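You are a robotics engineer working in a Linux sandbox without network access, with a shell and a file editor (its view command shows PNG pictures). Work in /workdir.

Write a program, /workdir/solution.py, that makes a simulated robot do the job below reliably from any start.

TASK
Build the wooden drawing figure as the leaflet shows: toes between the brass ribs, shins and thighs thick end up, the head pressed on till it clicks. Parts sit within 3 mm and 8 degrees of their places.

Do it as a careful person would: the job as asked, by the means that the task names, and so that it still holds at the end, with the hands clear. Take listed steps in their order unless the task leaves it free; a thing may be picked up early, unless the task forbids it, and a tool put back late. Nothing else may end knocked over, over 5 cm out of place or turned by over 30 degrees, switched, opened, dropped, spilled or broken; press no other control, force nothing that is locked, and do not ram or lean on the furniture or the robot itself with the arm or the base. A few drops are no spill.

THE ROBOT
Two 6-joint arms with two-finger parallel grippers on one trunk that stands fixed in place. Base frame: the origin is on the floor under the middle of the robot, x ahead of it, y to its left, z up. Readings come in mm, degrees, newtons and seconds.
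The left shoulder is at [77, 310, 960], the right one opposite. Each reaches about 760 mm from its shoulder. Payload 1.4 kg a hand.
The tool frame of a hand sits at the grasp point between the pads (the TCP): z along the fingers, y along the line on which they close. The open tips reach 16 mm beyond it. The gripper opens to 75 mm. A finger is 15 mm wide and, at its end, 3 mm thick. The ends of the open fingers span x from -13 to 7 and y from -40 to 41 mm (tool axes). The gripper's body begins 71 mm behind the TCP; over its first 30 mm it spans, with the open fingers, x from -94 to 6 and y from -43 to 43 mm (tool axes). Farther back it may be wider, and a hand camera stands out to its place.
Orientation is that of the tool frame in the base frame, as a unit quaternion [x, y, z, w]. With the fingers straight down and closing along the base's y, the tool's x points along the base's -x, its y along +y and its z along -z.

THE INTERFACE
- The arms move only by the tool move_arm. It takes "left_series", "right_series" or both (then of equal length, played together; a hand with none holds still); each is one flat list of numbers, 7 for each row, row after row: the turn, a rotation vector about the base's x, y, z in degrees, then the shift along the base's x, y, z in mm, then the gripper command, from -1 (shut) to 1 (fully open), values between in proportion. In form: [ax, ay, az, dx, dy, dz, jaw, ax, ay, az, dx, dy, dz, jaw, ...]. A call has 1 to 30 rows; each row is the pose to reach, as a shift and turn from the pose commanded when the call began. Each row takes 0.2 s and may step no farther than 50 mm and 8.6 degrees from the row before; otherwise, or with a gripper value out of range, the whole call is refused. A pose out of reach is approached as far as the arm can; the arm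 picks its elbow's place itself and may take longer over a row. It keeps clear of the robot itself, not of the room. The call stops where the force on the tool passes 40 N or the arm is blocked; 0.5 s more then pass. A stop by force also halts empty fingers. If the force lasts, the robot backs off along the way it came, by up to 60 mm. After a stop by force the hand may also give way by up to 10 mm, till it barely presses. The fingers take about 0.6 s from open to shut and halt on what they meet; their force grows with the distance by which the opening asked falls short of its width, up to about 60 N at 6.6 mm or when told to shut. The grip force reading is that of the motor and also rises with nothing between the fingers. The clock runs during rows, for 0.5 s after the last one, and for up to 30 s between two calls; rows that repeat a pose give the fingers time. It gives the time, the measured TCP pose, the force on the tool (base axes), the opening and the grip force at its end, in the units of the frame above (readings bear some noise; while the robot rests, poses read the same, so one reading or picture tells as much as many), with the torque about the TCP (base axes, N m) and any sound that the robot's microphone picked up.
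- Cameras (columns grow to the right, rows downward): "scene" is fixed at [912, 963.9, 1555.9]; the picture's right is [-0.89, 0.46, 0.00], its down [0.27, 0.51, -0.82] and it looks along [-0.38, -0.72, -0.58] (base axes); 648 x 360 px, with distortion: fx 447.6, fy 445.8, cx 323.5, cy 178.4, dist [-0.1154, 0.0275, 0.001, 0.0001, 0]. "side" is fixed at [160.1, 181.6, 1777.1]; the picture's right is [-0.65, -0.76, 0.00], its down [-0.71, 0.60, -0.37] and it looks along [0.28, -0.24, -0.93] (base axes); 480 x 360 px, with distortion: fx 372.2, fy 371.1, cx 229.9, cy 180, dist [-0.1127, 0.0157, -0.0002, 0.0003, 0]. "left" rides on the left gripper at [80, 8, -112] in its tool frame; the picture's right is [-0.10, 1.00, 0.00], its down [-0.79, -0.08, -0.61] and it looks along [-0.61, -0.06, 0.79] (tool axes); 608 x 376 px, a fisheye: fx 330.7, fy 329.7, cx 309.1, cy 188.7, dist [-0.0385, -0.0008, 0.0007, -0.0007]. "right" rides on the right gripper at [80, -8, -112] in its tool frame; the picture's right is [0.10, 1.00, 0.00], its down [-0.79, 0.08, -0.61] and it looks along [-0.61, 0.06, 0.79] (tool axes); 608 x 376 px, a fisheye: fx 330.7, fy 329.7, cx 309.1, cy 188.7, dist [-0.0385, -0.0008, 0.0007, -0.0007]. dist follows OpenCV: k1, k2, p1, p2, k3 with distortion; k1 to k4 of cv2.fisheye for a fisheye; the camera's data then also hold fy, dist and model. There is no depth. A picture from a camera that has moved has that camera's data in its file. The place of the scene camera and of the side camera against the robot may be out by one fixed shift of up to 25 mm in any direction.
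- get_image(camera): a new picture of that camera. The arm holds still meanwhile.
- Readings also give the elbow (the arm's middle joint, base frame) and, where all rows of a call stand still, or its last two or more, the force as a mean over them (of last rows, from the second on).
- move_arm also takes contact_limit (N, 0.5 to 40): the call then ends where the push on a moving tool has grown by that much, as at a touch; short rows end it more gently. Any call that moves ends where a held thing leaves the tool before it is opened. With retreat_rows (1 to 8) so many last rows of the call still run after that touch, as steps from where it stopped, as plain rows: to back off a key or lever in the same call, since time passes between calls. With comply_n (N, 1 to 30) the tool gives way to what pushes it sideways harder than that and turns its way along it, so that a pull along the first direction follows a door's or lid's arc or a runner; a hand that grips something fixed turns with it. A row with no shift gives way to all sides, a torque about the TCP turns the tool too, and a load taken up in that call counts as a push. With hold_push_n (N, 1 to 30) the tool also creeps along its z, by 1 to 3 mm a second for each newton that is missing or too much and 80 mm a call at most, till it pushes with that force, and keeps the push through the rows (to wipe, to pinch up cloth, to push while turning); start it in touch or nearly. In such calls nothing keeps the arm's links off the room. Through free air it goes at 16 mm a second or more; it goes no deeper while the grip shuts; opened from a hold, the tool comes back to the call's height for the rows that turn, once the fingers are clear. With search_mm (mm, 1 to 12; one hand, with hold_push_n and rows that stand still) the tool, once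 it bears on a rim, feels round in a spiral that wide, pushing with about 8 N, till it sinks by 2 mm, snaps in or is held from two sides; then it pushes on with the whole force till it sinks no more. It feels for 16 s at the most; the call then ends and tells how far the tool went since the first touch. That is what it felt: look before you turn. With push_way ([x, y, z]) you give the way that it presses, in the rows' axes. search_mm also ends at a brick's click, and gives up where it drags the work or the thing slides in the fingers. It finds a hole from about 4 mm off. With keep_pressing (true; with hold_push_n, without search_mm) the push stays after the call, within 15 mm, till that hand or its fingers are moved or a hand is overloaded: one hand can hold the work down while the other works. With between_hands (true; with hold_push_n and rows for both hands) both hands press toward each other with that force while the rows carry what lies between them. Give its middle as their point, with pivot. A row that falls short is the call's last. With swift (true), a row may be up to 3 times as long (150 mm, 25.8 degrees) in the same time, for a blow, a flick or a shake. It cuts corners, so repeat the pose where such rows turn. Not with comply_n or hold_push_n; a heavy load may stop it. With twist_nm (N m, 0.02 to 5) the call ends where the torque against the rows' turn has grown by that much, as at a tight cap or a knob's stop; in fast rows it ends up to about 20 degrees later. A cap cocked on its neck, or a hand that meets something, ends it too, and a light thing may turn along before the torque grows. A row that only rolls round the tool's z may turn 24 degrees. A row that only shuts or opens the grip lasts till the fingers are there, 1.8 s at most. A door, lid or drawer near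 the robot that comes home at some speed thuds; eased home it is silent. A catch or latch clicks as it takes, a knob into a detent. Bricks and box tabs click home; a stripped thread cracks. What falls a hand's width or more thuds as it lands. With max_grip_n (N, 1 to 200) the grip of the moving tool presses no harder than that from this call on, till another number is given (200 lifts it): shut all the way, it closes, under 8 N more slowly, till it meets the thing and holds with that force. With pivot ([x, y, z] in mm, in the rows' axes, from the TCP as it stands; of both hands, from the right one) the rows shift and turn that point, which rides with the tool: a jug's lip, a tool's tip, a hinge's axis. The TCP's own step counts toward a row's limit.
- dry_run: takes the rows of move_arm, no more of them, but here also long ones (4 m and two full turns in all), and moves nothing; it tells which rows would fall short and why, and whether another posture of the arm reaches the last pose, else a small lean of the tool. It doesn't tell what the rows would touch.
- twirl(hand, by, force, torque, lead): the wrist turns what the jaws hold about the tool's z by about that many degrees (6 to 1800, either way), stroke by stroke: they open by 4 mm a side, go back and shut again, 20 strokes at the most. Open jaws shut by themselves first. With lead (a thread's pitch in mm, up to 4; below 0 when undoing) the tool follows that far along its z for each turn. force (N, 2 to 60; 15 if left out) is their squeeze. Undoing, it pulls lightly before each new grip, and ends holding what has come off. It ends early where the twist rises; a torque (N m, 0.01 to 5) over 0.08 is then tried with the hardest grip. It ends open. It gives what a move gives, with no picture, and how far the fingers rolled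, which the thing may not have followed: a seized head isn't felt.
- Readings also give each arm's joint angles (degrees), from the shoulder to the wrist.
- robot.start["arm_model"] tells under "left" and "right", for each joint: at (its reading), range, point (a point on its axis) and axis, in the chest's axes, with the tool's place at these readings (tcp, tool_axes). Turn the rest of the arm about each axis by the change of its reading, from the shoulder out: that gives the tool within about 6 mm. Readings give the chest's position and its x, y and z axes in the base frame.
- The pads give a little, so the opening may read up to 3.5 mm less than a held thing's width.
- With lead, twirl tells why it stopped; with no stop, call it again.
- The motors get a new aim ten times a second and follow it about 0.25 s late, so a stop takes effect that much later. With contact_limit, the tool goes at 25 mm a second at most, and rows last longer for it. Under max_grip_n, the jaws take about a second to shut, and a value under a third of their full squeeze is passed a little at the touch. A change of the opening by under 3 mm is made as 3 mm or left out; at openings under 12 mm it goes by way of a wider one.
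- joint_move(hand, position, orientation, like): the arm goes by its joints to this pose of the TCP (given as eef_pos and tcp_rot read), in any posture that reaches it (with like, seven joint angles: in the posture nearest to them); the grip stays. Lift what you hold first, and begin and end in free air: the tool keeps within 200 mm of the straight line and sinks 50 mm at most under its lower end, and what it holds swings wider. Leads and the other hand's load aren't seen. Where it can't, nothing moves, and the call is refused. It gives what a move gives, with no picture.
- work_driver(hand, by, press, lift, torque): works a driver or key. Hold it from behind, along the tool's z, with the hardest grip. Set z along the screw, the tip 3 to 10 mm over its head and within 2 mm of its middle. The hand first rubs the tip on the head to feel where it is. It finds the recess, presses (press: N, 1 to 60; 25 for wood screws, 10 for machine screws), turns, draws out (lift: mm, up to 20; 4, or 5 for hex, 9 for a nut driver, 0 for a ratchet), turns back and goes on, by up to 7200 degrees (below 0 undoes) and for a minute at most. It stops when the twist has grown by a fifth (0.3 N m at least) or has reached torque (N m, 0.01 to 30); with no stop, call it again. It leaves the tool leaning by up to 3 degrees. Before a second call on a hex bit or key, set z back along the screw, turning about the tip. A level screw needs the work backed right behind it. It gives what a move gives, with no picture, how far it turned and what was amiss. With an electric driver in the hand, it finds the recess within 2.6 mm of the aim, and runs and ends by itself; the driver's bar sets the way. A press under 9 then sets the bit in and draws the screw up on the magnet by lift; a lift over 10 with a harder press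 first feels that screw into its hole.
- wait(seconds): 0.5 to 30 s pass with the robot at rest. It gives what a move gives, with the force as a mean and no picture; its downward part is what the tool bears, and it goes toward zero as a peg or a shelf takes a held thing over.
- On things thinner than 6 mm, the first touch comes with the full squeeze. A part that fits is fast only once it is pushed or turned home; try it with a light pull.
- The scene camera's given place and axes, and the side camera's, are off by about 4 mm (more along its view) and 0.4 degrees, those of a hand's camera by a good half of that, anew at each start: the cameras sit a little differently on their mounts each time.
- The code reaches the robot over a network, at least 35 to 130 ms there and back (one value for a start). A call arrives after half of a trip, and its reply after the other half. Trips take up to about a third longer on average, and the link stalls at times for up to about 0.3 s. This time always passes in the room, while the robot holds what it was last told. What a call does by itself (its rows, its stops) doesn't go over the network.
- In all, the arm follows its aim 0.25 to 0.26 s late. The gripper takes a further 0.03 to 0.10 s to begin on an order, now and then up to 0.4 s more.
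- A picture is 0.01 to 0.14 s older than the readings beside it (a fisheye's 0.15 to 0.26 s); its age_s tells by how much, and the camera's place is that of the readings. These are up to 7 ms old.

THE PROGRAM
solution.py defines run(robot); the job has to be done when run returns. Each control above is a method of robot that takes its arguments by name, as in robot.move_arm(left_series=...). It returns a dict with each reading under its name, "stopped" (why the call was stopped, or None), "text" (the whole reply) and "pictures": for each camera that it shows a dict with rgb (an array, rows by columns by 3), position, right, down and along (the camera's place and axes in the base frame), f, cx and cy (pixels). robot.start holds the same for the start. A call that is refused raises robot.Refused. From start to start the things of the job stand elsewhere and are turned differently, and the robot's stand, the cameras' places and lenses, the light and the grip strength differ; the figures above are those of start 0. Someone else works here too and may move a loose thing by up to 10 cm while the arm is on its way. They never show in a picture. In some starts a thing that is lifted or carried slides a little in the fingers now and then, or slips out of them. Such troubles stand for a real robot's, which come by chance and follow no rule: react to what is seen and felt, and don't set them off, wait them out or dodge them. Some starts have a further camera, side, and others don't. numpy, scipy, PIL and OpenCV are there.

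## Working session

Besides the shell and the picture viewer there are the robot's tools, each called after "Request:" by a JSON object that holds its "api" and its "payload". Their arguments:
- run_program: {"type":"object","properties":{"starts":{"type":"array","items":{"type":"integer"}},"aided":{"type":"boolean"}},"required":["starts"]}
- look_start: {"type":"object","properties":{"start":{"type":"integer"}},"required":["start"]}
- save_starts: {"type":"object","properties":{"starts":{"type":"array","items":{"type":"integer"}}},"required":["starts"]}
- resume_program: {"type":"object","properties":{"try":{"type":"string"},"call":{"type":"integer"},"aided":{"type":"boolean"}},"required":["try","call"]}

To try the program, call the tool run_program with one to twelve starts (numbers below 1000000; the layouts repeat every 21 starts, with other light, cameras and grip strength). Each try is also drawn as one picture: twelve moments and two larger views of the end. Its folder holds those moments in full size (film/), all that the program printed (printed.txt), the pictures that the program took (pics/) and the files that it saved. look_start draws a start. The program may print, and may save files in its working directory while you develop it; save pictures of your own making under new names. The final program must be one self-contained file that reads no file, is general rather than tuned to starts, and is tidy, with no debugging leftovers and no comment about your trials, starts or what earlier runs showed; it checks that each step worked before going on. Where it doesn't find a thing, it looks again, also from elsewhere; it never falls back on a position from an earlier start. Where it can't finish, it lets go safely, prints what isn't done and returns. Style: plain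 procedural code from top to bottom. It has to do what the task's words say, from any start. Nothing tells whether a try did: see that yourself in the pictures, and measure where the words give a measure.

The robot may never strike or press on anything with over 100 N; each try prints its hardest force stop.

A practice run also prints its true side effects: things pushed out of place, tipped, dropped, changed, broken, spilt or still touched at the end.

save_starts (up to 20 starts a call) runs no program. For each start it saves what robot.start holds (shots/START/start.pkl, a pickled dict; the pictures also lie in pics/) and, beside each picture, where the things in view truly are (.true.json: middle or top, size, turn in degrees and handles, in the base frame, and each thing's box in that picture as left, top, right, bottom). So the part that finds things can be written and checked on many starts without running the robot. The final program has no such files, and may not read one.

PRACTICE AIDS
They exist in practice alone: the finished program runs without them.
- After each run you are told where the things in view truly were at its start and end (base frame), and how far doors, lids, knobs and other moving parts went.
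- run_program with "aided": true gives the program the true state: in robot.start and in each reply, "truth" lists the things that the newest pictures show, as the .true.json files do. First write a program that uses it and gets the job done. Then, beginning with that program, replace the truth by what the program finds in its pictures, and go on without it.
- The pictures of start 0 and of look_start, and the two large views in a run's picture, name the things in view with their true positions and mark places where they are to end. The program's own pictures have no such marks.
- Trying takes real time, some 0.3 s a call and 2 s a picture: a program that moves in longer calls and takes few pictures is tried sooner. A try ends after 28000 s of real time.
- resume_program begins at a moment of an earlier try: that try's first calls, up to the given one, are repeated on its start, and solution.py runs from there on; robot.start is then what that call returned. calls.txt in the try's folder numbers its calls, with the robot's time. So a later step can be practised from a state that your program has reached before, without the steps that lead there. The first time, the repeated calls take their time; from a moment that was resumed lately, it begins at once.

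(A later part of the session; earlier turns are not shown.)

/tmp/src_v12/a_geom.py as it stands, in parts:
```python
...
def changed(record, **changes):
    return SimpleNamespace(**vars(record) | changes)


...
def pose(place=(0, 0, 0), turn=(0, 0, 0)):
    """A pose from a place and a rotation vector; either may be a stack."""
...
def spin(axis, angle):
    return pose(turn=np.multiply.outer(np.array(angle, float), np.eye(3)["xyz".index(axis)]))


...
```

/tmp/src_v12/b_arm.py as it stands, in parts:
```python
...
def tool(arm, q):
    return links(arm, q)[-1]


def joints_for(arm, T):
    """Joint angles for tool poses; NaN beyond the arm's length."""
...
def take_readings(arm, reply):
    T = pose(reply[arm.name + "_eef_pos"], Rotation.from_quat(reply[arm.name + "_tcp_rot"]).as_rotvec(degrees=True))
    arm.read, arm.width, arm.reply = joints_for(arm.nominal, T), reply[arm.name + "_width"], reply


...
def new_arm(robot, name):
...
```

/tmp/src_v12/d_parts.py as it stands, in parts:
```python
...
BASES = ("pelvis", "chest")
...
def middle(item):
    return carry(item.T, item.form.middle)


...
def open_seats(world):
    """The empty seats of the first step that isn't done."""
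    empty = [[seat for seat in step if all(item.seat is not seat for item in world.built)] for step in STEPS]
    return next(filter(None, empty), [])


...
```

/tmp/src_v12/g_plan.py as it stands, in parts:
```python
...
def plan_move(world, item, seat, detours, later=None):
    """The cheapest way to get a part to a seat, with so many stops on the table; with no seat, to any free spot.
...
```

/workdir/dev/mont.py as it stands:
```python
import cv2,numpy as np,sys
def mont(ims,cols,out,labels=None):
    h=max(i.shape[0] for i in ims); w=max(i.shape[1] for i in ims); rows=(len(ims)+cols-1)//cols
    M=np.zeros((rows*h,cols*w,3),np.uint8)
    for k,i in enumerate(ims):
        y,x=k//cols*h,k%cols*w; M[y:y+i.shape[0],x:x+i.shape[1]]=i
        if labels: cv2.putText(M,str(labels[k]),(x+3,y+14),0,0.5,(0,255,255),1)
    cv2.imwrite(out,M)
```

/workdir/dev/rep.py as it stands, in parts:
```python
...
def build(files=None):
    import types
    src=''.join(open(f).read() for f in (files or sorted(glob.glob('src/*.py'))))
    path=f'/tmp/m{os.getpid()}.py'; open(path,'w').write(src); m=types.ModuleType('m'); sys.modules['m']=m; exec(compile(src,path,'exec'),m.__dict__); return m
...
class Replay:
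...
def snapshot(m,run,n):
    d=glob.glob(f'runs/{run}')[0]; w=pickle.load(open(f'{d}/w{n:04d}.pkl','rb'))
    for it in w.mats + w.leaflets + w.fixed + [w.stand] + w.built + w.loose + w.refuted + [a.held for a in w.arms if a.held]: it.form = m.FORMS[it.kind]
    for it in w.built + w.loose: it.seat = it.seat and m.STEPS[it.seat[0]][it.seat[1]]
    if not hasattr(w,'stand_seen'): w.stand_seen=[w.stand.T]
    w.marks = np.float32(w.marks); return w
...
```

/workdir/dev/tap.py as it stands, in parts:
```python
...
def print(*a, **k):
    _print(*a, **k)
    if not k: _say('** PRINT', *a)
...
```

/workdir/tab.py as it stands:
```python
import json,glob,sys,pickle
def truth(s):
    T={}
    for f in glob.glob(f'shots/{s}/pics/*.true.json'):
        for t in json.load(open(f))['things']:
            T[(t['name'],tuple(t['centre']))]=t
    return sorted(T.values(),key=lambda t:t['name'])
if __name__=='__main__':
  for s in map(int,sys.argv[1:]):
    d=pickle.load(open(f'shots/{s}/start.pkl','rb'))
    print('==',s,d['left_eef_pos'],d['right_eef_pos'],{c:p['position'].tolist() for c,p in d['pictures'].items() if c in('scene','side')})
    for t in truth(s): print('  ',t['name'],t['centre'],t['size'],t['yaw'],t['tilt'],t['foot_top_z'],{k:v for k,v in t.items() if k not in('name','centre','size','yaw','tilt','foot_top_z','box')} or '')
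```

```bash
cd /workdir; grep -nE "PRINT|!!|TAPERR" runs/045_start72/trace.txt | cut -c1-160; n=$(grep -n "== advance arm" runs/045_start72/trace.txt | head -1 | cut -d: -f1); tail -n +$n runs/045_start72/trace.txt | grep -vE "glide|fit_figure" | cut -c1-250 | head -130
```

```text
527: 989 ** PRINT Setback: no grip gets a arm to its place
530: 993 ** PRINT Setback: no grip gets a arm to its place
1100:1863 ** PRINT Setback: the arm isn't where it was
1107:1954 ** PRINT Setback: the arm isn't where it was
1114:2049 ** PRINT Setback: the arm isn't where it was
1123:2147 ** PRINT Setback: the arm has moved
1130:2239 ** PRINT Setback: the arm isn't where it was
1137:2331 ** PRINT Setback: the arm isn't where it was
1295:2601 ** PRINT ^^^
 894 == advance arm 2
 901   examine arm conf 0.55 [ 496.1 -339.9  848.6] tilt 4.3 hd 88.5 [54, 55]
 901  take arm right pitch -34>-30 w 12.9 stop 0 cost 3.9 seat [ 468.9 -163.9  920.7]
 905   reach_for arm conf 0.67 [ 496.2 -339.9  848.7] tilt 4.2 hd 88.4 [67]
 914   width 12.2
 914  thread arm right pitch -30 stop 0
 927   fit_hold arm conf 0.55 [ 464.5 -142.1  986.7] tilt 0.8 hd -78.3 [58, 52, 46]
 927   fit_hold arm conf 0.55 [ 464.6 -142.1  986.6] tilt 0.9 hd -79.2 [58, 51, 46]
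 927   in hand [ 0.2  0.1 -0.4] [ 0.8 -0.4 -1.3] off [-0.  -2.9 18.4] [-0.7 -0.4  2. ]
 942   fit_hold arm conf 0.55 [ 464.  -140.2  957.2] tilt 0.3 hd -81.1 [58, 49, 48]
 942   fit_hold arm conf 0.55 [ 464.1 -140.2  957.3] tilt 0.6 hd -81.9 [58, 50, 49]
 942   in hand [-0.2 -0.3  0.4] [-0.5 -0.1  0.7] off [ -0.1  -0.5 -11.5] [ 0.2 -0.3 -0.9]
 953   find_seated arm conf 0.53 [ 464.9 -139.1  952. ] tilt 3.4 hd -79.9 [55, 50]
 953   seated arm h 1.7 twist 0.4 base -1.4 crooked 0.07 facing -80.3
 953   SEAT arm
 953 == advance arm 1
 959   examine arm conf 0.56 [ 495.9 -378.8  848.6] tilt 3.6 hd -89.4 [56, 55]
 959  take arm right pitch -41>52 w 12.9 stop 0 cost 28.6 REST [383.8  91.6 765.1]
 963   reach_for arm conf 0.59 [ 496.4 -378.8  848. ] tilt 3.6 hd -89.8 [59]
 975   width 12.4
 975  set_down right [383.8  91.6 765.1]
 981 == advance arm 1
 989   examine arm conf 0.58 [373.9  58.  741.3] tilt 91.7 hd 129.0 [62, 54]
 989 ** PRINT Setback: no grip gets a arm to its place
 989 == recover
 993 == advance arm 1
 993 ** PRINT Setback: no grip gets a arm to its place
 993 == recover
 995 == advance arm 1
 995  take arm left pitch 8>6 w 12.9 stop 0 cost 31.6 REST [299.7 -10.5 742.2]
1000   reach_for arm conf 0.58 [373.9  58.2 741.4] tilt 91.7 hd 128.9 [58]
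1009   width 12.2
1009  set_down left [299.7 -10.5 742.2]
1014 == advance arm 1
1023   examine arm conf 0.48 [342.3  -7.5 731. ] tilt 89.6 hd -117.7 [48, 48]
1023  take arm left pitch 8>0 w 12.9 stop 0 cost 33.0 REST [376.5  95.4 751.2]
1029   reach_for arm conf 0.51 [342.8  -8.  731. ] tilt 89.8 hd -118.6 [51]
1049   width 12.2
1049  set_down left [376.5  95.4 751.2]
1054 == advance arm 1
1060   examine arm conf 0.56 [405.6  72.9 742.3] tilt 91.7 hd -161.3 [56, 55]
1060  take arm left pitch 43>44 w 12.9 stop 0 cost 34.3 REST [375.8 103.3 751. ]
1065   reach_for arm conf 0.46 [405.6  72.7 741.9] tilt 91.7 hd -161.3 [46]
1071   width 12.0
1071  set_down left [375.8 103.3 751. ]
1076 == advance arm 1
1082   examine arm conf 0.55 [404.2  66.5 742.2] tilt 91.5 hd -164.3 [53, 56]
1082  take arm left pitch 12>6 w 12.9 stop 0 cost 33.1 REST [300.6 -10.8 744.8]
1086   reach_for arm conf 0.57 [404.2  66.5 741.7] tilt 91.5 hd -164.3 [57]
1092   width 12.0
1092  set_down left [300.6 -10.8 744.8]
1097 == advance arm 1
1106   examine arm conf 0.55 [343.7  -9.3 730.7] tilt 91.9 hd -119.7 [57, 51]
1106  take arm left pitch 8>16 w 12.9 stop 0 cost 33.2 REST [379.4  96.8 753.4]
1112   reach_for arm conf 0.54 [344.   -9.3 731.2] tilt 91.9 hd -119.7 [54]
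1121   width 12.0
1121  set_down left [379.4  96.8 753.4]
1126 == advance arm 1
1132   examine arm conf 0.58 [407.9  64.8 741.7] tilt 99.1 hd -168.4 [57, 57]
1132  take arm left pitch -14>0 w 12.9 stop 0 cost 32.3 REST [300.7 -10.8 742.2]
1136   reach_for arm conf 0.57 [407.8  64.6 741.6] tilt 99.1 hd -168.5 [57]
1142   width 12.0
1142  set_down left [300.7 -10.8 742.2]
1147 == advance arm 1
1155   examine arm conf 0.53 [344.8  -7.2 731.5] tilt 90.8 hd -121.8 [52, 53]
1155  take arm left pitch 9>16 w 12.9 stop 0 cost 33.5 REST [379.4  96.8 753.4]
1160   reach_for arm conf 0.48 [344.7  -7.2 732. ] tilt 90.9 hd -121.6 [48]
1166   width 12.0
1166  set_down left [379.4  96.8 753.4]
1171 == advance arm 1
1177   examine arm conf 0.57 [407.4  70.9 741.8] tilt 91.6 hd -161.3 [56, 56]
1177  take arm left pitch 16>12 w 12.9 stop 0 cost 33.0 REST [299.3 -10.4 744.7]
1181   reach_for arm conf 0.55 [407.5  70.9 741.6] tilt 91.6 hd -161.2 [55]
1191   width 12.0
1191  set_down left [299.3 -10.4 744.7]
1196 == advance arm 1
1204   examine arm conf 0.56 [344.8  -9.5 730.8] tilt 91.9 hd -119.5 [58, 54]
1204  take arm left pitch 13>19 w 12.9 stop 0 cost 32.8 REST [372.3  88.7 753.3]
1210   reach_for arm conf 0.53 [345.2  -9.7 731. ] tilt 91.9 hd -119.4 [53]
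1216   width 12.0
1216  set_down left [372.3  88.7 753.3]
1221 == advance arm 1
1227   examine arm conf 0.52 [413.9  87.7 740. ] tilt 90.3 hd -120.1 [55, 48]
1227  take arm left pitch 19>18 w 12.9 stop 0 cost 31.3 REST [375.2  98.2 750.8]
1231   reach_for arm conf 0.55 [413.6  87.6 740.7] tilt 90.4 hd -120.2 [55]
1237   width 12.0
1237  set_down left [375.2  98.2 750.8]
1242 == advance arm 1
1248   examine arm conf 0.55 [407.1  67.9 739.6] tilt 89.9 hd -162.3 [55, 53]
1248  take arm left pitch -7>-6 w 12.9 stop 0 cost 32.0 REST [373.7  84.9 751.2]
1252   reach_for arm conf 0.59 [407.   68.2 740.7] tilt 89.9 hd -162.2 [59]
1258   width 12.2
1258  set_down left [373.7  84.9 751.2]
1263 == advance arm 1
1269   examine arm conf 0.59 [416.6  86.7 741.6] tilt 92.0 hd -119.9 [59, 59]
1269  take arm left pitch 8>16 w 12.9 stop 0 cost 33.6 REST [373.6  88.3 753.4]
1273   reach_for arm conf 0.56 [416.3  86.6 741.8] tilt 92.0 hd -119.9 [56]
1279   width 12.0
1279  set_down left [373.6  88.3 753.4]
1284 == advance arm 1
1290   examine arm conf 0.55 [414.1  87.3 742. ] tilt 91.6 hd -118.9 [56, 54]
1290  take arm left pitch 19>23 w 12.9 stop 0 cost 32.5 REST [371.1  89.1 753.1]
1294   reach_for arm conf 0.53 [414.   87.4 742. ] tilt 91.7 hd -118.8 [53]
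1300   width 12.0
1300  set_down left [371.1  89.1 753.1]
1305 == advance arm 1
1311   examine arm conf 0.54 [412.8  86.7 741.1] tilt 91.1 hd -120.7 [53, 55]
1311  take arm left pitch 7>0 w 12.9 stop 0 cost 33.0 REST [301.8 -11.2 744.7]
1315   reach_for arm conf 0.57 [412.9  86.5 741.2] tilt 91.1 hd -120.8 [57]
1321   width 12.2
1321  set_down left [301.8 -11.2 744.7]
1326 == advance arm 1
1333   examine arm conf 0.49 [341.4  -5.3 731.9] tilt 91.7 hd -118.7 [50, 46]
1333  take arm left pitch 12>6 w 12.9 stop 0 cost 33.1 REST [376.4  95.5 753.8]
1339   reach_for arm conf 0.46 [341.7  -5.4 731.8] tilt 91.7 hd -119.1 [46]
1345   width 12.0
1345  set_down left [376.4  95.5 753.8]
1350 == advance arm 1
1356   examine arm conf 0.57 [408.4  69.4 738.9] tilt 89.7 hd -160.7 [60, 53]
1356  take arm left pitch 3>0 w 12.9 stop 0 cost 31.6 REST [376.5  95.4 751.2]
1360   reach_for arm conf 0.57 [408.1  69.5 740.3] tilt 89.8 hd -160.7 [57]
1366   width 12.2
1366  set_down left [376.5  95.4 751.2]
1371 == advance arm 1
1377   examine arm conf 0.56 [409.9  72.8 741.2] tilt 91.2 hd -158.5 [55, 57]
1377  take arm left pitch 14>19 w 12.9 stop 0 cost 33.1 REST [378.9  98.  753.3]
1381   reach_for arm conf 0.53 [410.   72.9 741.3] tilt 91.2 hd -158.5 [53]
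1387   width 12.0
1387  set_down left [378.9  98.  753.3]
1392 == advance arm 1
```

View /workdir/runs/045_start72/film.png

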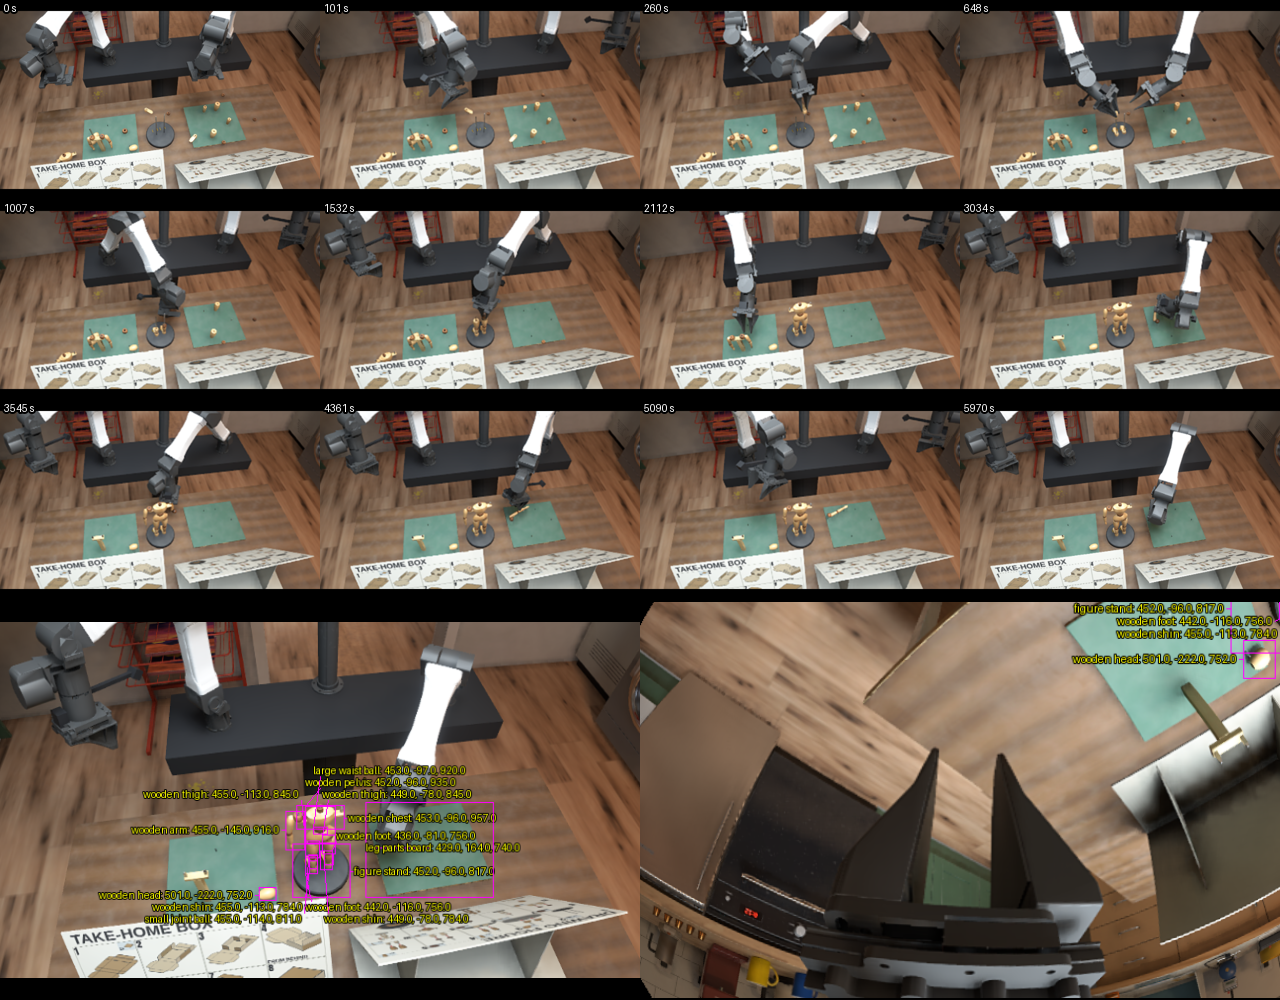

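```bash
cd /workdir && grep -E "take arm|take .*REST" runs/03[678]_start9/trace.txt | cut -c1-150; echo; grep -E "take arm" runs/03[678]*/trace.txt runs/04[0125]*/trace.txt | grep -v 045_start72 | cut -c6-150 | awk '{print $1,$5,$6,$7,$8,$9,$12,$13,$14,$15,$16,$17,$18}' | sed 's#/trace.txt:##'; ls runs/045_start72 | grep -E "^w0(8|9)"
```

```text
 848  take head right pitch 15>15 w 26.8 stop 0 cost 9.7 REST [301.5 -22.1 743.6]
1160  take arm right pitch -29>-25 w 12.9 stop 0 cost 5.0 seat [ 468.7 -166.2  924.2]
1219  take arm right pitch 73>70 w 12.9 stop 0 cost 5.7 seat [440.3 -30.7 918.1]

036_start121124 pitch 77>74 w 12.9 stop 5.4 seat [ 453.1 -107.4 914.9] 
036_start121131 pitch 78>76 w 12.9 stop 5.7 seat [ 451.2 -105.7 914.6] 
036_start121257 pitch 78>78 w 12.9 stop 3.2 seat [ 457.9 -103.6 910.9] 
036_start121318 pitch 51>54 w 21.6 stop 2.1 seat [467.4 1. 960.8]  
036_start131077 pitch 76>73 w 12.9 stop 4.2 seat [595.3 116.9 921. ] 
036_start131185 pitch 76>72 w 21.6 stop 3.1 seat [573.9 -7.4 971.6]  
036_start131244 pitch 9>90 w 12.9 stop 6.1 seat [583.5 109.5 920.5]  
036_start131336 pitch 77>73 w 12.9 stop 5.5 seat [594.8 120.9 922.9]  
036_start15 right pitch 71>67 w 12.9 cost 4.4 seat [421.2 -55.6 917.6] 
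036_start151053 pitch 76>-19 w 12.9 stop 18.9 REST [ 474. -241.3 751.5] 
036_start151081 pitch 20>-72 w 12.9 stop 5.3 seat [557.9 -50.2 917.7]  
036_start151147 pitch 20>-72 w 12.9 stop 6.9 seat [557.5 -52. 917.3]  
036_start151199 pitch -12>-12 w 12.9 stop 18.5 REST [481.7 145.5 749.7]  
036_start151221 pitch 36>-55 w 12.9 stop 8.2 seat [556.2 -46.6 920.8]  
036_start151355 pitch 94>90 w 21.6 stop 1.0 seat [446.5 -49.3 949.7]  
036_start21026 pitch 28>24 w 21.6 stop 2.9 seat [ 473.8 -100. 966.2] 
036_start21088 pitch 44>48 w 21.6 stop 3.0 seat [ 551.1 -106. 969.6] 
036_start81006 pitch 71>67 w 12.9 stop 4.2 seat [ 391.1 -121.1 928.5] 
036_start81068 pitch 27>30 w 21.6 stop 8.6 seat [ 500. -121.1 977.9] 
037_start01027 pitch 14>18 w 16.8 stop 5.8 seat [ 441.2 -116. 960. ]
037_start01086 pitch 73>72 w 12.9 stop 6.0 seat [ 318.3 -111.9 916.8] 
037_start101211 pitch 74>72 w 12.9 stop 5.9 seat [505.4 9.9 916.8]  
037_start101328 pitch 72>70 w 12.9 stop 5.6 seat [ 500.6 -128.5 918.8] 
037_start5 right pitch 73>72 w 12.9 cost 5.7 seat [435. 8.1 923.7] 
037_start51058 pitch 77>74 w 12.9 stop 5.8 seat [ 447.7 -130.4 923.4] 
037_start7 right pitch 75>72 w 12.9 cost 5.8 seat [440.6 -20.3 916.8] 
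037_start71050 pitch 74>72 w 12.9 stop 5.5 seat [ 478.3 -152.8 917.9] 
037_start91160 pitch -29>-25 w 12.9 stop 5.0 seat [ 468.7 -166.2 924.2] 
037_start91219 pitch 73>70 w 12.9 stop 5.7 seat [440.3 -30.7 918.1]  
038_start14 left pitch 73>70 w 12.9 cost 5.7 seat [460.5 85.8 917. ]
038_start14 right pitch 71>67 w 12.9 cost 4.3 seat [466.6 -56.6 919. ]
038_start181071 pitch 76>72 w 21.6 stop 3.3 seat [526.1 155.5 961.2]  
038_start181130 pitch 72>70 w 12.9 stop 5.3 seat [545.5 277.5 916.6]  
038_start181160 pitch 73>72 w 12.9 stop 5.3 seat [543.6 275.9 916.2]  
038_start20 left pitch 71>67 w 12.9 cost 4.2 seat [490.1 102.5 918.6] 
038_start201062 pitch -34>-30 w 12.9 stop 4.0 seat [505.1 -35.5 919.5]  
040_start1 right pitch 44>48 w 21.6 cost 1.9 seat [459. -18.5 960.7] 
040_start11037 pitch 34>30 w 21.6 stop 1.6 seat [380.9 -39.2 961.3]  
040_start111020 pitch 38>42 w 21.6 stop 2.1 seat [522.6 -13.4 955.5]  
040_start111089 pitch 28>24 w 21.6 stop 2.4 seat [443.3 -31. 957. ] 
040_start161057 pitch 40>36 w 21.6 stop 1.9 seat [460.6 -36.8 959.2]  
040_start161137 pitch 44>48 w 21.6 stop 2.1 seat [542.9 -33.1 958.9]  
040_start17 right pitch 74>72 w 12.9 cost 5.8 seat [432.7 71.4 920. ]
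040_start17 right pitch 70>67 w 12.9 cost 4.9 seat [483.7 -60.8 922.6] 
040_start19 right pitch 73>72 w 12.9 cost 5.5 seat [408.7 88.1 918.9] 
040_start191006 pitch 74>72 w 12.9 stop 6.5 seat [536.3 38.4 919.7]  
041_start44 right pitch 71>70 w 12.9 cost 5.5 seat [ 485.1 -189.6 923.3]
041_start441056 pitch 38>42 w 21.6 stop 2.4 seat [ 592. -194. 964.6] 
041_start45 right pitch 43>48 w 21.6 cost 2.1 seat [512.1 -29.9 965.3] 
041_start451019 pitch 46>42 w 21.6 stop 1.7 seat [435.9 2.1 964.8]  
041_start48 right pitch -35>-31 w 12.9 cost 4.8 seat [430.8 -64. 924.5] 
041_start48 right pitch -35>-32 w 12.9 cost 6.4 seat [ 491.5 -186.5 925.4]
041_start481023 pitch 43>-46 w 12.9 stop 7.0 seat [424.2 -71.2 923.3]  
041_start50 right pitch 71>67 w 12.9 cost 4.2 seat [ 394.2 -111.4 919.
041_start501042 pitch 26>30 w 21.6 stop 8.1 seat [ 504.1 -113.9 969.1] 
041_start501067 pitch 21>24 w 21.6 stop 9.8 seat [ 505.2 -113.4 969.6] 
041_start501090 pitch 48>48 w 21.6 stop 2.7 seat [ 501.4 -111.7 964.3] 
042_start54 right pitch 72>70 w 12.9 cost 5.5 seat [449.6 -90.3 918.7] 
042_start54 right pitch 73>-21 w 12.9 cost 28.3 REST [ 399.7 -198.3 758.3]
042_start54 right pitch -12>84 w 12.9 cost 6.8 seat [457.1 43.5 918. ]
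042_start55 right pitch 70>66 w 12.9 cost 3.3 seat [573.2 -32. 926.1] 
042_start551014 pitch 70>67 w 12.9 stop 4.3 seat [590.5 114.8 926.6]  
042_start57 right pitch 71>67 w 12.9 cost 4.7 seat [419.9 -59.5 919.2] 
042_start57 right pitch 76>-19 w 12.9 cost 19.3 REST [ 462. -241.3 752.4]
042_start571025 pitch 16>-72 w 12.9 stop 5.7 seat [555.7 -58.2 918.2]  
042_start59 left pitch 73>70 w 12.9 cost 5.6 seat [434.5 69.4 920.4] 
042_start591018 pitch 70>67 w 12.9 stop 4.5 seat [482.9 -64.4 922.2]  
045_start63 right pitch 38>42 w 21.6 cost 2.5 seat [510.5 -87. 958.7] 
045_start631034 pitch 69>67 w 12.9 stop 4.3 seat [401.2 -76.3 917.2]  
045_start68 right pitch 74>72 w 12.9 cost 5.6 seat [ 446.3 -128.1 921.8]
045_start68 right pitch 74>72 w 12.9 cost 5.9 seat [434.3 9.1 921.9] 
045_start701265 pitch 77>76 w 12.9 stop 6.0 seat [514.2 47.8 916.2]  
045_start701335 pitch 80>78 w 12.9 stop 5.6 seat [549.1 -84.7 917.5]  
045_start73 right pitch 72>70 w 12.9 cost 5.7 seat [ 497.3 -129.5 917.7]
045_start73 right pitch 74>72 w 12.9 cost 5.9 seat [506.4 9.1 918.3] 
045_start771028 pitch 69>67 w 12.9 stop 4.3 seat [467.1 -56.2 916.9]  
045_start771083 pitch 73>70 w 12.9 stop 5.4 seat [461.3 86.9 917.8]  
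w0836.pkl
w0843.pkl
w0886.pkl
w0893.pkl
w0944.pkl
w0952.pkl
w0980.pkl
w0992.pkl
w0994.pkl
```

```bash
cd /workdir && cat > dev/ar.py <<'EOF'
import sys; sys.path[:0]=['dev']
from rep import *
m=build(); globals().update({k:v for k,v in vars(m).items() if not k.startswith('__')})
def show(p): return p and (p.arm.name,round(p.cost,1),p.grip.width,p.start[:3,3].round(),p.start[:3,2].round(2),p.end[:3,3].round(),p.end[:3,2].round(2))
w=snapshot(m,'045_start72',952); w.built[-1].checked=True
print([(i.kind,middle(i).round()) for i in w.loose+w.fixed+w.leaflets])
it=[i for i in w.loose if i.kind=='arm'][0]; it.T=pose((495.9,-378.8,848.6))@spin('z',-89.4)@spin('y',3.6); seat=open_seats(w)[0]
for sb in (0,1,2,3):
    w.setbacks=sb; t=time.time(); print(sb,show(plan_move(w,it,seat,0)),round(time.time()-t))
w.setbacks=0
w2=changed(w,loose=[it]); print('nohead',show(plan_move(w2,it,seat,0)))
w2=changed(w,leaflets=[]); print('noleaf',show(plan_move(w2,it,seat,0)))
w2=changed(w,fixed=[]); print('noholder',show(plan_move(w2,it,seat,0)))
w2=changed(w,built=[b for b in w.built if b.kind in BASES]); print('nolegs',show(plan_move(w2,it,seat,0)))
for d in (1,2): t=time.time(); print(d,show(plan_move(w,it,seat,d)),round(time.time()-t))
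EOF
python3 dev/ar.py
```

```text
[('arm', array([ 495., -393.,  824.])), ('head', array([ 512., -227.,  744.])), ('holder', array([ 495., -359.,  797.])), ('leaflet', array([ 706., -331.,  838.])), ('leaflet', array([687., 147., 839.]))]
0 None 11
1 ('right', np.float64(3.4), 21.6, array([ 496., -375.,  858.]), array([ 0.01, -0.7 , -0.71]), array([454., -63., 960.]), array([-0.13,  0.73, -0.67])) 1
2 ('right', np.float64(3.6), 21.6, array([ 496., -374.,  858.]), array([ 0.01, -0.77, -0.64]), array([454., -63., 960.]), array([-0.14,  0.8 , -0.59])) 1
3 ('right', np.float64(3.2), 21.6, array([ 496., -374.,  858.]), array([ 0.01, -0.77, -0.64]), array([454., -63., 960.]), array([-0.14,  0.8 , -0.59])) 0
nohead None
noleaf None
noholder ('right', np.float64(1.4), 21.6, array([ 496., -375.,  858.]), array([ 0.01, -0.7 , -0.71]), array([454., -63., 960.]), array([-0.13,  0.73, -0.67]))
nolegs None
1 None 0
2 ('right', np.float64(28.9), 12.9, array([ 489., -406.,  815.]), array([ 0.68,  0.66, -0.3 ]), array([322., -13., 759.]), array([ 0.34, -0.14, -0.93])) 7
```

```bash
cd /workdir && for s in 63 73 77; do echo "--- $s"; grep -nE -B14 "PRINT Setback: the hand met" runs/045_start$s/trace.txt | cut -d- -f2- | cut -c1-150; done; grep -nE -B5 -A3 "arm was stopped" runs/045_start77/trace.txt | cut -c1-250
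```

```text
--- 63
 833   in hand [ 0.1 -0.2  0.2] [1.2 2.3 0.2] off [ -0.7  -0.5 -11.6] [-2.2 -0.2 -0.9]
 834    glide to z 930.5 miss [ 0.7 -0.6 -0. ]
 836    glide to z 964.5 miss [-1.7 -0.4 -0.7]
 845   fit_figure stand conf 0.56 [472.3 -82.1 721.8] tilt 0.1 hd 172.9 [59, 50]
 845   find_seated pelvis conf 0.62 [472.8 -82.  875.6] tilt 0.2 hd 174.8 [57, 66]
 845   seated pelvis h 0.1 twist 1.3 base -0.6 crooked 0.19 facing 173.5
 845   SEAT pelvis
 845 == advance waist 1
 845  take waist right pitch 36>36 w 26 stop 0 cost 2.0 seat [466.7 -84.6 922. ]
 850   reach_for waist conf 0.51 [ 616.5 -299.9  720.2] tilt 0.0 hd 5.5 [51]
 851    glide to z 752.8 miss [0.1 0.6 1.7]
 852    glide to z 748.8 miss [-2.7  0.1 -1.1]
 853    glide to z 744.8 miss [-0.5 -0.1 -1.3]
 854    glide to z 739.8 miss [5.7 1.4 4.7]
441: 854 ** PRINT Setback: the hand met something beside the waist
--- 73
1140    glide to z 975.3 miss [ 3.2 -0.9 -4.8]
1141    glide to z 971.3 miss [ 3.3 -0.8 -1.8]
1142    glide to z 967.3 miss [-0.5 -1.5 -1.9]
1143    glide to z 975.3 miss [ 2.  -2.1 -1.5]
1144    glide to z 971.3 miss [ 0.9 -0.6 -3.8]
1145    glide to z 967.3 miss [ 2.   1.5 -0.7]
1146    glide to z 962.3 miss [2.  0.8 2.2]
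1147    glide to z 975.3 miss [ 2.8 -0.1 -5.9]
1148    glide to z 971.3 miss [ 1.5  0.8 -4. ]
1149    glide to z 967.3 miss [ 1.5  0.3 -2.2]
1150    glide to z 975.3 miss [ 2.1 -0.3 -5.2]
1151    glide to z 971.3 miss [ 0.8  0.2 -4.7]
1152    glide to z 967.3 miss [-0.9 -0.7 -0.9]
1153    glide to z 962.3 miss [ 0.  -0.6 -8.8]
638:1153 ** PRINT Setback: the hand met something beside the arm
--- 77
 888   in hand [0.1 0.1 0.1] [1.1 0.3 0.6] off [-0.3 -0.4 -9. ] [-0.1  0.4 -1.3]
 889    glide to z 932.5 miss [-0.8 -0.3 -0. ]
 891    glide to z 967.0 miss [ 0.4  2.6 -0.8]
 899   fit_figure stand conf 0.52 [468.7  18.2 721. ] tilt 0.3 hd -88.5 [56, 45]
 899   find_seated pelvis conf 0.55 [469.6  18.7 874.7] tilt 0.0 hd -86.9 [62, 48]
 899   seated pelvis h 0.1 twist 2.6 base 1.0 crooked 0.37 facing -89.5
 899   SEAT pelvis
 899 == advance waist 1
 899  take waist right pitch 48>48 w 26 stop 8 cost 2.0 seat [462.3  14.3 919.6]
 905   reach_for waist conf 0.64 [ 585.3 -443.8  719. ] tilt 0.0 hd -81.5 [64]
 906    glide to z 749.2 miss [ 1.4 -0.8  0.9]
 907    glide to z 745.2 miss [ 0.7 -0.9  0.5]
 908    glide to z 741.2 miss [-1.4 -0.3 -0.5]
 909    glide to z 736.2 miss [ 4.5 -1.7  4.1]
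416: 909 ** PRINT Setback: the hand met something beside the waist
126- 385    glide to z 760.2 miss [1.6 0.6 0.8]
127- 387    glide to z 800.2 miss [-0.6  0.4 -1.6]
128- 387   width 16.4
129- 387  thread shin left pitch 60 stop 0
130- 394    !! None right hand out of reach, approached as far as the arm can: row 26 (row 26: the arm would meet the robot's body; short by 12.0 mm and 5.0 degrees)
131: 394 ** PRINT Setback: the right arm was stopped
132- 394 == recover
133- 398 == advance shin 1
134- 398  thread shin left pitch 60 stop 0
--
140- 410    glide to z 933.2 miss [-0.   0.8 -1.5]
141- 411    glide to z 929.2 miss [ 0.3  0.4 -0.2]
142- 412    glide to z 922.7 miss [-0.3  0.5 -0.2]
143- 413    glide to z 916.7 miss [-0.2  0.   0.1]
144- 419    !! None right hand out of reach, approached as far as the arm can: row 26 (row 26: the arm would meet the robot's body; short by 14.0 mm and 6.0 degrees)
145: 419 ** PRINT Setback: the right arm was stopped
146- 419 == recover
147- 421    glide to z 940.7 miss [-1.  -0.4 -2.1]
148- 424 == advance shin 1
```

```bash
cd /workdir && grep -nE "take|PRINT|in hand|examine|!!|set_down" runs/045_start70/trace.txt | sed -n '1,200p' | awk '/ball/ || /PRINT/ || /in hand/' | cut -c1-170 | sed -n '8,60p'
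```

```text
170: 356   in hand [ 0.  -0.4  0.1] [0.5 1.6 1.3] off [ -0.4   0.3 -12.7] [ 0.5  1.6 -0. ]
181: 378   examine ball conf 0.64 [536.7 255.2 730.2] tilt 2.7 hd -12.5 [66, 56]
182: 378  take ball left pitch 42>42 w 18 stop 8 cost 2.2 seat [527.7   3.4 812.4]
184: 382 ** PRINT Setback: the ball has moved
187: 391   examine ball conf 0.62 [538.1 255.  729.4] tilt 2.1 hd -1.1 [68, 52]
188: 391  take ball left pitch 54>54 w 18 stop 0 cost 2.1 seat [526.    4.3 810.6]
200: 412   in hand [0.6 0.3 0.8] [3.4 1.7 1.2] off [-2.2  0.2 10.1] [-0.7  2.6 -0. ]
215: 432   in hand [-0.3 -0.1  0.7] [0.4 1.2 6.2] off [-0.4 -1.  -9.6] [ 4.8 -1.5  0. ]
226: 451   examine ball conf 0.37 [407.4  37.3 725.6] tilt 88.9 hd -97.8 [43, 29]
227: 451  take ball left pitch 17>-72 w 18 stop 0 cost 2.2 seat [535.5 -39.5 804.1]
239: 472   in hand [ 2.   0.1 -0.5] [ 3.6  7.  -0.8] off [-0.9  0.5  6.2] [ 4.  -5.1  0. ]
257: 495   in hand [-0.1  0.1  0. ] [-2.6 -1.9 -1.9] off [-1.  -1.1 15.7] [-3.8  0.2  0. ]
286: 530   in hand [-0.3 -0.2  0.5] [ 2.7 -0.8 -1.9] off [-0.8 -0.5 18.1] [-1.7  0.3  0. ]
306: 555   in hand [-0.   0.   0.1] [-0.4 -1.5  0.1] off [ 1.3  0.4 13.7] [-1.  2.  0.]
326: 580   in hand [-0.2  0.2  0.3] [-2.5  2.7  6.8] off [-0.4 -2.3 18.7] [ 4.9  0.4 -0. ]
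327: 580 ** PRINT Setback: the ball doesn't go on
334: 592   in hand [ 0.3 -0.2 -0.4] [-0.6 -0.5 -0. ] off [-1.2  1.   7.3] [ 0.2  0.8 -0. ]
355: 618   in hand [-0.  -0.1 -0.1] [ 0.5 -0.4 -0.2] off [ 0.2 -0.9 17.6] [-1.1  0.6 -0. ]
372: 640   in hand [-0. -0.  0.] [-0.9 -0.3 -0.6] off [ 0.3  0.2 17.2] [-1.4  0.2 -0. ]
389: 662   in hand [-0.9  0.   1.3] [ 3.4 -1.  -5.3] off [1.7 0.2 6.5] [-4.  -0.2  0. ]
410: 688   in hand [ 1.4  0.3 -1.8] [-1.7  0.8  0. ] off [-0.5 -3.  26.6] [-1.3 -1.1  0. ]
411: 688 ** PRINT Setback: the ball doesn't go on
419: 702   examine ball conf 0.15 [373.  217.4 727.8] tilt 109.9 hd -176.2 [14, 14]
420: 702 ** PRINT Setback: the ball isn't where it was
426: 800   examine ball conf 0.65 [459.6 134.7 729.2] tilt 1.7 hd -5.6 [65, 61]
427: 800  take ball right pitch 54>54 w 18 stop 0 cost 2.1 seat [537.6 -39.7 812.1]
454: 838   in hand [ 0.1  0.3 -1.8] [4.8 0.4 2.1] off [-2.5 -1.  14.6] [-1.3  0.3 -0. ]
463: 852   in hand [ 0.8 -0.  -1.3] [1.4 1.4 1.9] off [ -1.7  -0.6 -11. ] [-0.   1.9 -0. ]
486: 892   in hand [0.2 0.5 1.3] [3.9 1.1 2.1] off [-2.7 -2.  10.3] [ 0.4  1.8 -0. ]
495: 907   in hand [-0.1 -0.   0.2] [-2.4  0.1 -1.3] off [ -1.   -0.1 -11.6] [ 0.1  0.3 -0. ]
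517: 947   in hand [-0.5  0.1 -0.4] [-1.1  1.3 -0.1] off [ 0.8 -2.6 19.6] [ 0.8 -0.4  0. ]
526: 961   in hand [-1.   0.1 -1.6] [ 5.3 -0.2  3.6] off [  1.3   1.  -10.4] [-0.3 -0.6 -0. ]
536: 981   examine ball conf 0.63 [359.4 300.4 721.3] tilt 2.6 hd 5.5 [68, 52]
537: 981  take ball left pitch 42>42 w 18 stop 4 cost 3.0 seat [528.5   3.3 879.7]
549:1002   in hand [-0.2 -0.1  0.2] [-2.2 -3.8 -2.8] off [-2.3  2.2 12.7] [-1.7 -2.6  0. ]
561:1019   in hand [ 0.5  0.7 -0.1] [-2.6  4.3 -1.7] off [-1.   0.5 -9.4] [2.7 3.6 0. ]
569:1036   examine ball conf 0.62 [386.4 302.1 721.9] tilt 5.2 hd 172.0 [53, 65]
570:1036  take ball left pitch 42>42 w 18 stop 4 cost 3.2 seat [541.4 -27.3 879.2]
582:1058   in hand [-0.5 -0.   0.3] [ 1.8 -1.4  0.3] off [ 0.5  0.5 12.9] [-1.7  1.  -0. ]
591:1073   in hand [0.1 0.4 0. ] [-1.2  1.4 -0. ] off [  0.2   0.6 -10.8] [ 1.4 -0.3 -0. ]
615:1131   in hand [-0.4  0.2  0.2] [-0.6  1.  -0.1] off [-1.2 -0.5 12.6] [-0.3  1.3  0.8]
625:1146   in hand [-0.  -0.   0.3] [ 0.1  0.3 -0. ] off [ -0.4   0.1 -11.4] [-0.3  0.4 -0.1]
644:1179   in hand [-0.4  0.2  0.6] [ 0.1  0.9 -0.6] off [ 2.2 -0.8 10.9] [-1.   0.9 -0. ]
656:1196   in hand [-1.3  0.1  2.3] [-2.3 -0.9 -2.7] off [ -0.2  -1.3 -10.3] [-0.2 -1.5  0. ]
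677:1231   in hand [ 0.7 -0.  -1.1] [-0.1  0.2 -0.5] off [-4.1  1.1  7.8] [1.  1.6 0.5]
687:1246   in hand [ 0. -0.  0.] [-0.   0.3  0.4] off [ -0.3   0.  -16.1] [ 0.5  0.5 -0.2]
713:1292   in hand [-2.  -0.4  0.1] [-2.5 -0.1 -0. ] off [ 0.3 -2.4 13.7] [0.1 0.1 2.1]
726:1310   in hand [ 0.6 -0.3 -0.4] [2.8 0.  0.5] off [ -1.3   0.1 -12.3] [-0.1  0.7 -2.7]
753:1360   in hand [-0.1  1.4  0.2] [-3.3  0.9 -1.8] off [-1.3  2.5 12.3] [-2.   0.6  3.6]
762:1374   in hand [ 0.7  0.3 -0. ] [-0.9 -0.1 -0.2] off [-0.4  0.6 -9.5] [-0.2 -0.1  0.9]
782:1408   in hand [-1.2  0.2  1.7] [-4.2 -2.3 -3.4] off [ 1.1 -0.2 13.5] [ 1.2 -1.8  0. ]
801:1433   in hand [-0.  -0.1  0.2] [-0.9 -1.7  0.7] off [0.5 0.9 4.1] [ 1.8 -0.8  0. ]
817:1463 ** PRINT The figure is built.
```

```bash
cd /workdir && cat > dev/jt.py <<'EOF'
# joint aims and readings of a range of calls
import sys; sys.path[:0]=['dev']
from rep import *
from scipy.spatial.transform import Rotation
m=build(); run,name,a,b=sys.argv[1],sys.argv[2],int(sys.argv[3]),int(sys.argv[4])
R=Replay(run); arm=m.new_arm(R,name); T=m.tool(arm.nominal,arm.read); pa=pr=None
for i,(n,k,r) in enumerate(R.log[:b]):
    if isinstance(r,str): continue
    if n=='joint_move' and k['hand']==name: T=m.pose(k['position'],Rotation.from_quat(k['orientation']).as_rotvec(degrees=True))
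    if n=='move_arm' and name+'_series' in k:
        row=np.reshape(k[name+'_series'],(-1,7))[-1]; p=T[:3,3]+row[3:6]; T=m.pose(turn=row[:3])@T; T[:3,3]=p
        m.take_readings(arm,r); aim=m.joints_for(arm.nominal,T)
        if 'short by' in r['text']: T=m.tool(arm.nominal,arm.read); print(i+1,'short',aim,arm.read)
        if i+1>=a: print(i+1,'d_aim',aim-pa,'d_read',arm.read-pr,'lead',aim-arm.read,'F',np.array(r[name+'_force']))
        pa,pr=aim,arm.read
print(pr)
EOF
python3 dev/jt.py 045_start63 right 850 854; python3 dev/jt.py 045_start73 right 1135 1153; python3 dev/jt.py 045_start77 right 905 909; sed -n 622,632p runs/045_start73/trace.txt | cut -c1-150; grep -E "^11[23][0-9]" runs/045_start73/trace.txt | grep -v glide | cut -c1-150
```

```text
851 d_aim [ 0.66  2.51  1.91 -3.57  1.03 -0.  ] d_read [ 0.47  2.26  1.8  -4.1   0.34  0.07] lead [ 0.08  1.65 -1.11  0.42  0.38  0.22] F [0.6 0.1 1.8]
852 d_aim [ 0.    0.83 -0.68  0.86  0.    0.  ] d_read [ 0.02  0.88 -0.31  0.41  0.16  0.2 ] lead [ 0.06  1.59 -1.48  0.87  0.22  0.02] F [-4.9 -0.7  1.5]
853 d_aim [ 0.    0.52 -0.32 -1.88 -0.   -0.  ] d_read [-0.01  0.9  -0.75 -0.31  0.14  0.19] lead [ 0.07  1.21 -1.05 -0.69  0.08 -0.17] F [-6.  -1.1  0.9]
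854 d_aim [-0.    0.39 -0.   -0.64 -1.01 -0.  ] d_read [ 0.04  0.18 -0.31 -1.35 -0.35 -0.09] lead [ 0.03  1.41 -0.74  0.02 -0.59 -0.08] F [1.9 0.8 1.2]
[ 5.16 66.56 56.59 36.22 30.04 53.72]
[-50.15  -0.32  99.4   72.84  -1.17  -0.66]
394 short [ 41.94 -30.6  139.44  21.18   8.46  10.27] [ 25.62 -30.71 143.    37.35 -11.96   8.22]
419 short [ 41.56 -29.85 142.2   17.63   8.14  10.04] [ 25.56 -30.74 143.09  37.41 -12.21   8.45]
906 d_aim [-0.68  4.02 -0.04 -4.2   0.   -0.  ] d_read [-0.49  4.23  0.55 -4.4  -0.06  0.02] lead [-0.15  0.73 -0.2  -0.89  0.31  0.07] F [-3.   0.7  3.1]
907 d_aim [ 0.    0.55  0.98 -0.67  0.    0.  ] d_read [-0.    0.59  0.17 -0.77  0.1  -0.05] lead [-0.15  0.69  0.61 -0.79  0.21  0.12] F [-0.6  0.4  2.1]
908 d_aim [-0.    0.59 -0.   -0.49 -1.04 -0.  ] d_read [-0.06  0.5   0.13 -0.11 -0.39 -0.04] lead [-0.09  0.78  0.48 -1.17 -0.44  0.15] F [-0.6  0.6  2.4]
909 d_aim [ 0.    0.88 -1.15 -1.03  0.    0.  ] d_read [ 0.02  0.84 -0.44 -1.89  0.08  0.03] lead [-0.11  0.82 -0.23 -0.31 -0.52  0.12] F [-0.7  0.9  1.4]
[-13.78  51.45  99.58 -17.87   5.12   6.86]
1138    glide to z 971.3 miss [3.4 0.5 0.2]
1139    glide to z 967.3 miss [ 2.6 -0.3  1.5]
1140    glide to z 975.3 miss [ 3.2 -0.9 -4.8]
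1141    glide to z 971.3 miss [ 3.3 -0.8 -1.8]
1142    glide to z 967.3 miss [-0.5 -1.5 -1.9]
1143    glide to z 975.3 miss [ 2.  -2.1 -1.5]
1144    glide to z 971.3 miss [ 0.9 -0.6 -3.8]
1145    glide to z 967.3 miss [ 2.   1.5 -0.7]
1146    glide to z 962.3 miss [2.  0.8 2.2]
1147    glide to z 975.3 miss [ 2.8 -0.1 -5.9]
1148    glide to z 971.3 miss [ 1.5  0.8 -4. ]
1125   fit_figure chest conf 0.48 [508.1 -60.7 919.9] tilt 1.6 hd 89.5 [48, 52, 46, 46]
1125   find_seated arm conf 0.54 [510.8 -18.9 951.6] tilt 4.1 hd 86.2 [55, 52]
1125   seated arm h 3.2 twist 0.2 base 3.5 crooked 0.03 facing 86.0
1125  nudge arm left pitch 73 cost 0.3 [-7.3  0.5  0.   0.   0.   0. ]
1130   reach_for arm conf 0.51 [511.6 -18.3 951.6] tilt 4.1 hd 86.1 [51]
```

```bash
cd /workdir && python3 dev/jt.py 045_start73 left 1131 1154; sed -n 638,665p runs/045_start73/trace.txt | cut -c1-150
```

```text
1131 d_aim [ 0.02  1.27  5.63 -5.42 -0.95 -0.5 ] d_read [-0.06  0.92  4.77 -5.25 -0.63 -0.02] lead [-0.56 -0.4   2.8  -2.77 -0.97 -1.73] F [0.3 0.7 2.1]
1132 d_aim [-0.32 -1.77  0.91 -1.16 -0.46 -0.4 ] d_read [-0.13 -0.11  0.91 -1.06 -0.06  0.14] lead [-0.75 -2.05  2.79 -2.86 -1.37 -2.27] F [3.6 0.3 1.3]
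1133 d_aim [-0.17 -0.19  0.62 -0.87 -0.08  0.01] d_read [-0.25 -0.07  0.68 -0.89 -0.24 -0.08] lead [-0.66 -2.17  2.73 -2.85 -1.22 -2.18] F [ 1.9 -0.3 -0.3]
1134 d_aim [ 0.    1.89 -1.31  1.81  0.   -0.  ] d_read [-0.07 -0.15 -1.49  1.57 -0.12 -0.43] lead [-0.59 -0.13  2.91 -2.62 -1.09 -1.75] F [-0.5  0.9  2. ]
1135 d_aim [ 1.21 -1.7   0.89 -1.16 -0.   -0.04] d_read [ 0.59 -0.11  0.86 -0.58 -0.18  0.22] lead [ 0.03 -1.72  2.95 -3.19 -0.91 -2.01] F [ 3.4 -0.6  0.9]
1136 d_aim [-0.8  -0.22  0.57 -0.8  -0.   -0.05] d_read [-0.29  0.01  0.37 -0.49  0.03  0.33] lead [-0.48 -1.95  3.14 -3.49 -0.94 -2.39] F [ 4.3 -1.   1.1]
1137 d_aim [-0.18  1.91 -1.31  1.8  -0.    0.02] d_read [-0.13  0.09 -1.04  1.06 -0.06 -0.22] lead [-0.53 -0.12  2.88 -2.76 -0.89 -2.15] F [0.2 0.  3.4]
1138 d_aim [-0.   -1.7   0.9  -1.16 -0.   -0.03] d_read [ 0.04 -0.06  0.5  -0.35  0.12  0.22] lead [-0.57 -1.76  3.28 -3.56 -1.   -2.4 ] F [ 3.9 -0.5  0.9]
1139 d_aim [-0.1  -0.21  0.55 -0.78  0.   -0.05] d_read [-0.09 -0.15  1.37 -2.17 -0.15 -0.95] lead [-0.57 -1.83  2.46 -2.18 -0.86 -1.5 ] F [5.  0.6 0.7]
1140 d_aim [ 0.    1.91 -1.3   1.8   0.   -0.07] d_read [-0.04  0.42 -1.62  2.14  0.02  0.1 ] lead [-0.53 -0.34  2.78 -2.52 -0.88 -1.67] F [0.1 0.6 1.8]
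1141 d_aim [-0.   -1.7   0.92 -1.18  0.   -0.06] d_read [-0.01 -0.08  0.46 -0.61 -0.09  0.18] lead [-0.52 -1.96  3.24 -3.09 -0.79 -1.91] F [ 4.3 -0.5  0.1]
1142 d_aim [ 0.   -0.2   0.54 -0.79  1.5   0.01] d_read [-0.02 -0.05  1.39 -1.5   1.02 -0.32] lead [-0.5  -2.11  2.39 -2.39 -0.31 -1.57] F [ 5.3 -0.8 -0.3]
1143 d_aim [-0.    1.82 -1.31  1.82 -1.15 -0.03] d_read [ 0.   -0.01 -2.06  2.15 -0.33 -0.01] lead [-0.5  -0.27  3.13 -2.72 -1.13 -1.59] F [ 0.2 -0.1  2.2]
1144 d_aim [ 0.   -1.62  0.91 -1.18 -0.43 -0.07] d_read [-0.02 -0.16  1.41 -0.93 -0.56  0.29] lead [-0.48 -1.73  2.63 -2.96 -1.   -1.94] F [4.2 0.  0.5]
1145 d_aim [ 1.04 -0.22  0.6  -0.81  0.    0.02] d_read [ 0.52  0.04  0.26 -0.43  0.14 -0.09] lead [ 0.04 -1.99  2.96 -3.34 -1.15 -1.84] F [ 4.1 -1.6  0.2]
1146 d_aim [-0.79  0.    0.69 -1.02  0.   -0.01] d_read [-0.31 -0.08  1.11 -1.86 -0.05  0.06] lead [-0.43 -1.91  2.54 -2.5  -1.09 -1.9 ] F [ 2.7 -1.1 -0.6]
1147 d_aim [-0.11  1.84 -1.97  2.8  -0.    0.01] d_read [-0.09  0.18 -1.99  2.64 -0.14 -0.03] lead [-0.46 -0.25  2.56 -2.34 -0.96 -1.87] F [0.4 0.9 2.7]
1148 d_aim [ 0.   -1.7   0.96 -0.94  0.   -0.  ] d_read [ 0.06 -0.07  0.45  0.    0.13  0.14] lead [-0.51 -1.87  3.07 -3.28 -1.08 -2.01] F [ 6.7 -1.4  1. ]
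1149 d_aim [-0.08 -0.21  0.53 -1.01  0.    0.01] d_read [-0.03 -0.04  1.07 -1.93 -0.03 -0.53] lead [-0.57 -2.05  2.53 -2.37 -1.05 -1.47] F [ 5.2 -0.4  0.5]
1150 d_aim [ 0.    1.83 -1.35  1.92  0.   -0.  ] d_read [-0.07 -0.01 -1.51  2.05 -0.1   0.17] lead [-0.5  -0.21  2.69 -2.5  -0.95 -1.65] F [0.5 0.7 1.6]
1151 d_aim [-0.   -1.62  0.96 -1.04  0.   -0.1 ] d_read [-0.04 -0.16  1.   -0.77 -0.18  0.04] lead [-0.47 -1.67  2.65 -2.76 -0.77 -1.78] F [ 3.4 -0.9  0.6]
1152 d_aim [ 0.   -0.17  0.57 -0.96  1.51  0.  ] d_read [ 0.01  0.06  0.26 -0.45  0.99  0.33] lead [-0.47 -1.89  2.95 -3.28 -0.25 -2.12] F [ 4.  -1.2  1. ]
1153 d_aim [ 0.    2.63  0.69 -1.02 -1.19  0.02] d_read [-0.01  1.2   0.63 -1.11 -0.36  0.04] lead [-0.47 -0.46  3.01 -3.19 -1.08 -2.13] F [0.5 0.9 1.5]
[-19.81  36.79  85.44   1.95  57.03  21.15]
1153 ** PRINT Setback: the hand met something beside the arm
1153 == recover
1155    glide to z 1002.3 miss [ 3.3 -0.8 -2.1]
1165   fit_figure chest conf 0.51 [508.  -60.2 920.3] tilt 1.7 hd 89.1 [51, 50]
1165   find_seated arm conf 0.48 [506.6 -18.2 950.6] tilt 4.6 hd 76.0 [45, 51]
1171   fit_figure chest conf 0.50 [508.5 -60.1 920.1] tilt 1.7 hd 88.6 [51, 51, 47, 50]
1171   find_seated arm conf 0.53 [510.7 -18.8 951.9] tilt 4.3 hd 86.3 [55, 49]
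1171   seated arm h 3.1 twist 0.3 base 2.6 crooked 0.05 facing 86.0
1171   SEAT arm
1179   fit_figure chest conf 0.46 [508.9 -61.3 919.9] tilt 0.9 hd 87.6 [51, 40]
1179   find_seated arm conf 0.50 [ 507.3 -100.3  951.7] tilt 4.0 hd -94.5 [53, 45]
1179   seated arm h 1.8 twist -0.5 base 1.5 crooked 0.07 facing 86.0
1179   SEAT arm
1180 ** PRINT The figure is built.
1180 mem 568
1180 real 2106 cpu 237 {'photograph': 9, 'calibrate': 5, 'search': 40, 'fit': 19, 'agreement': 2, 'take_stock': 52, 'first_look': 67, 'route': 54, 'lo
```

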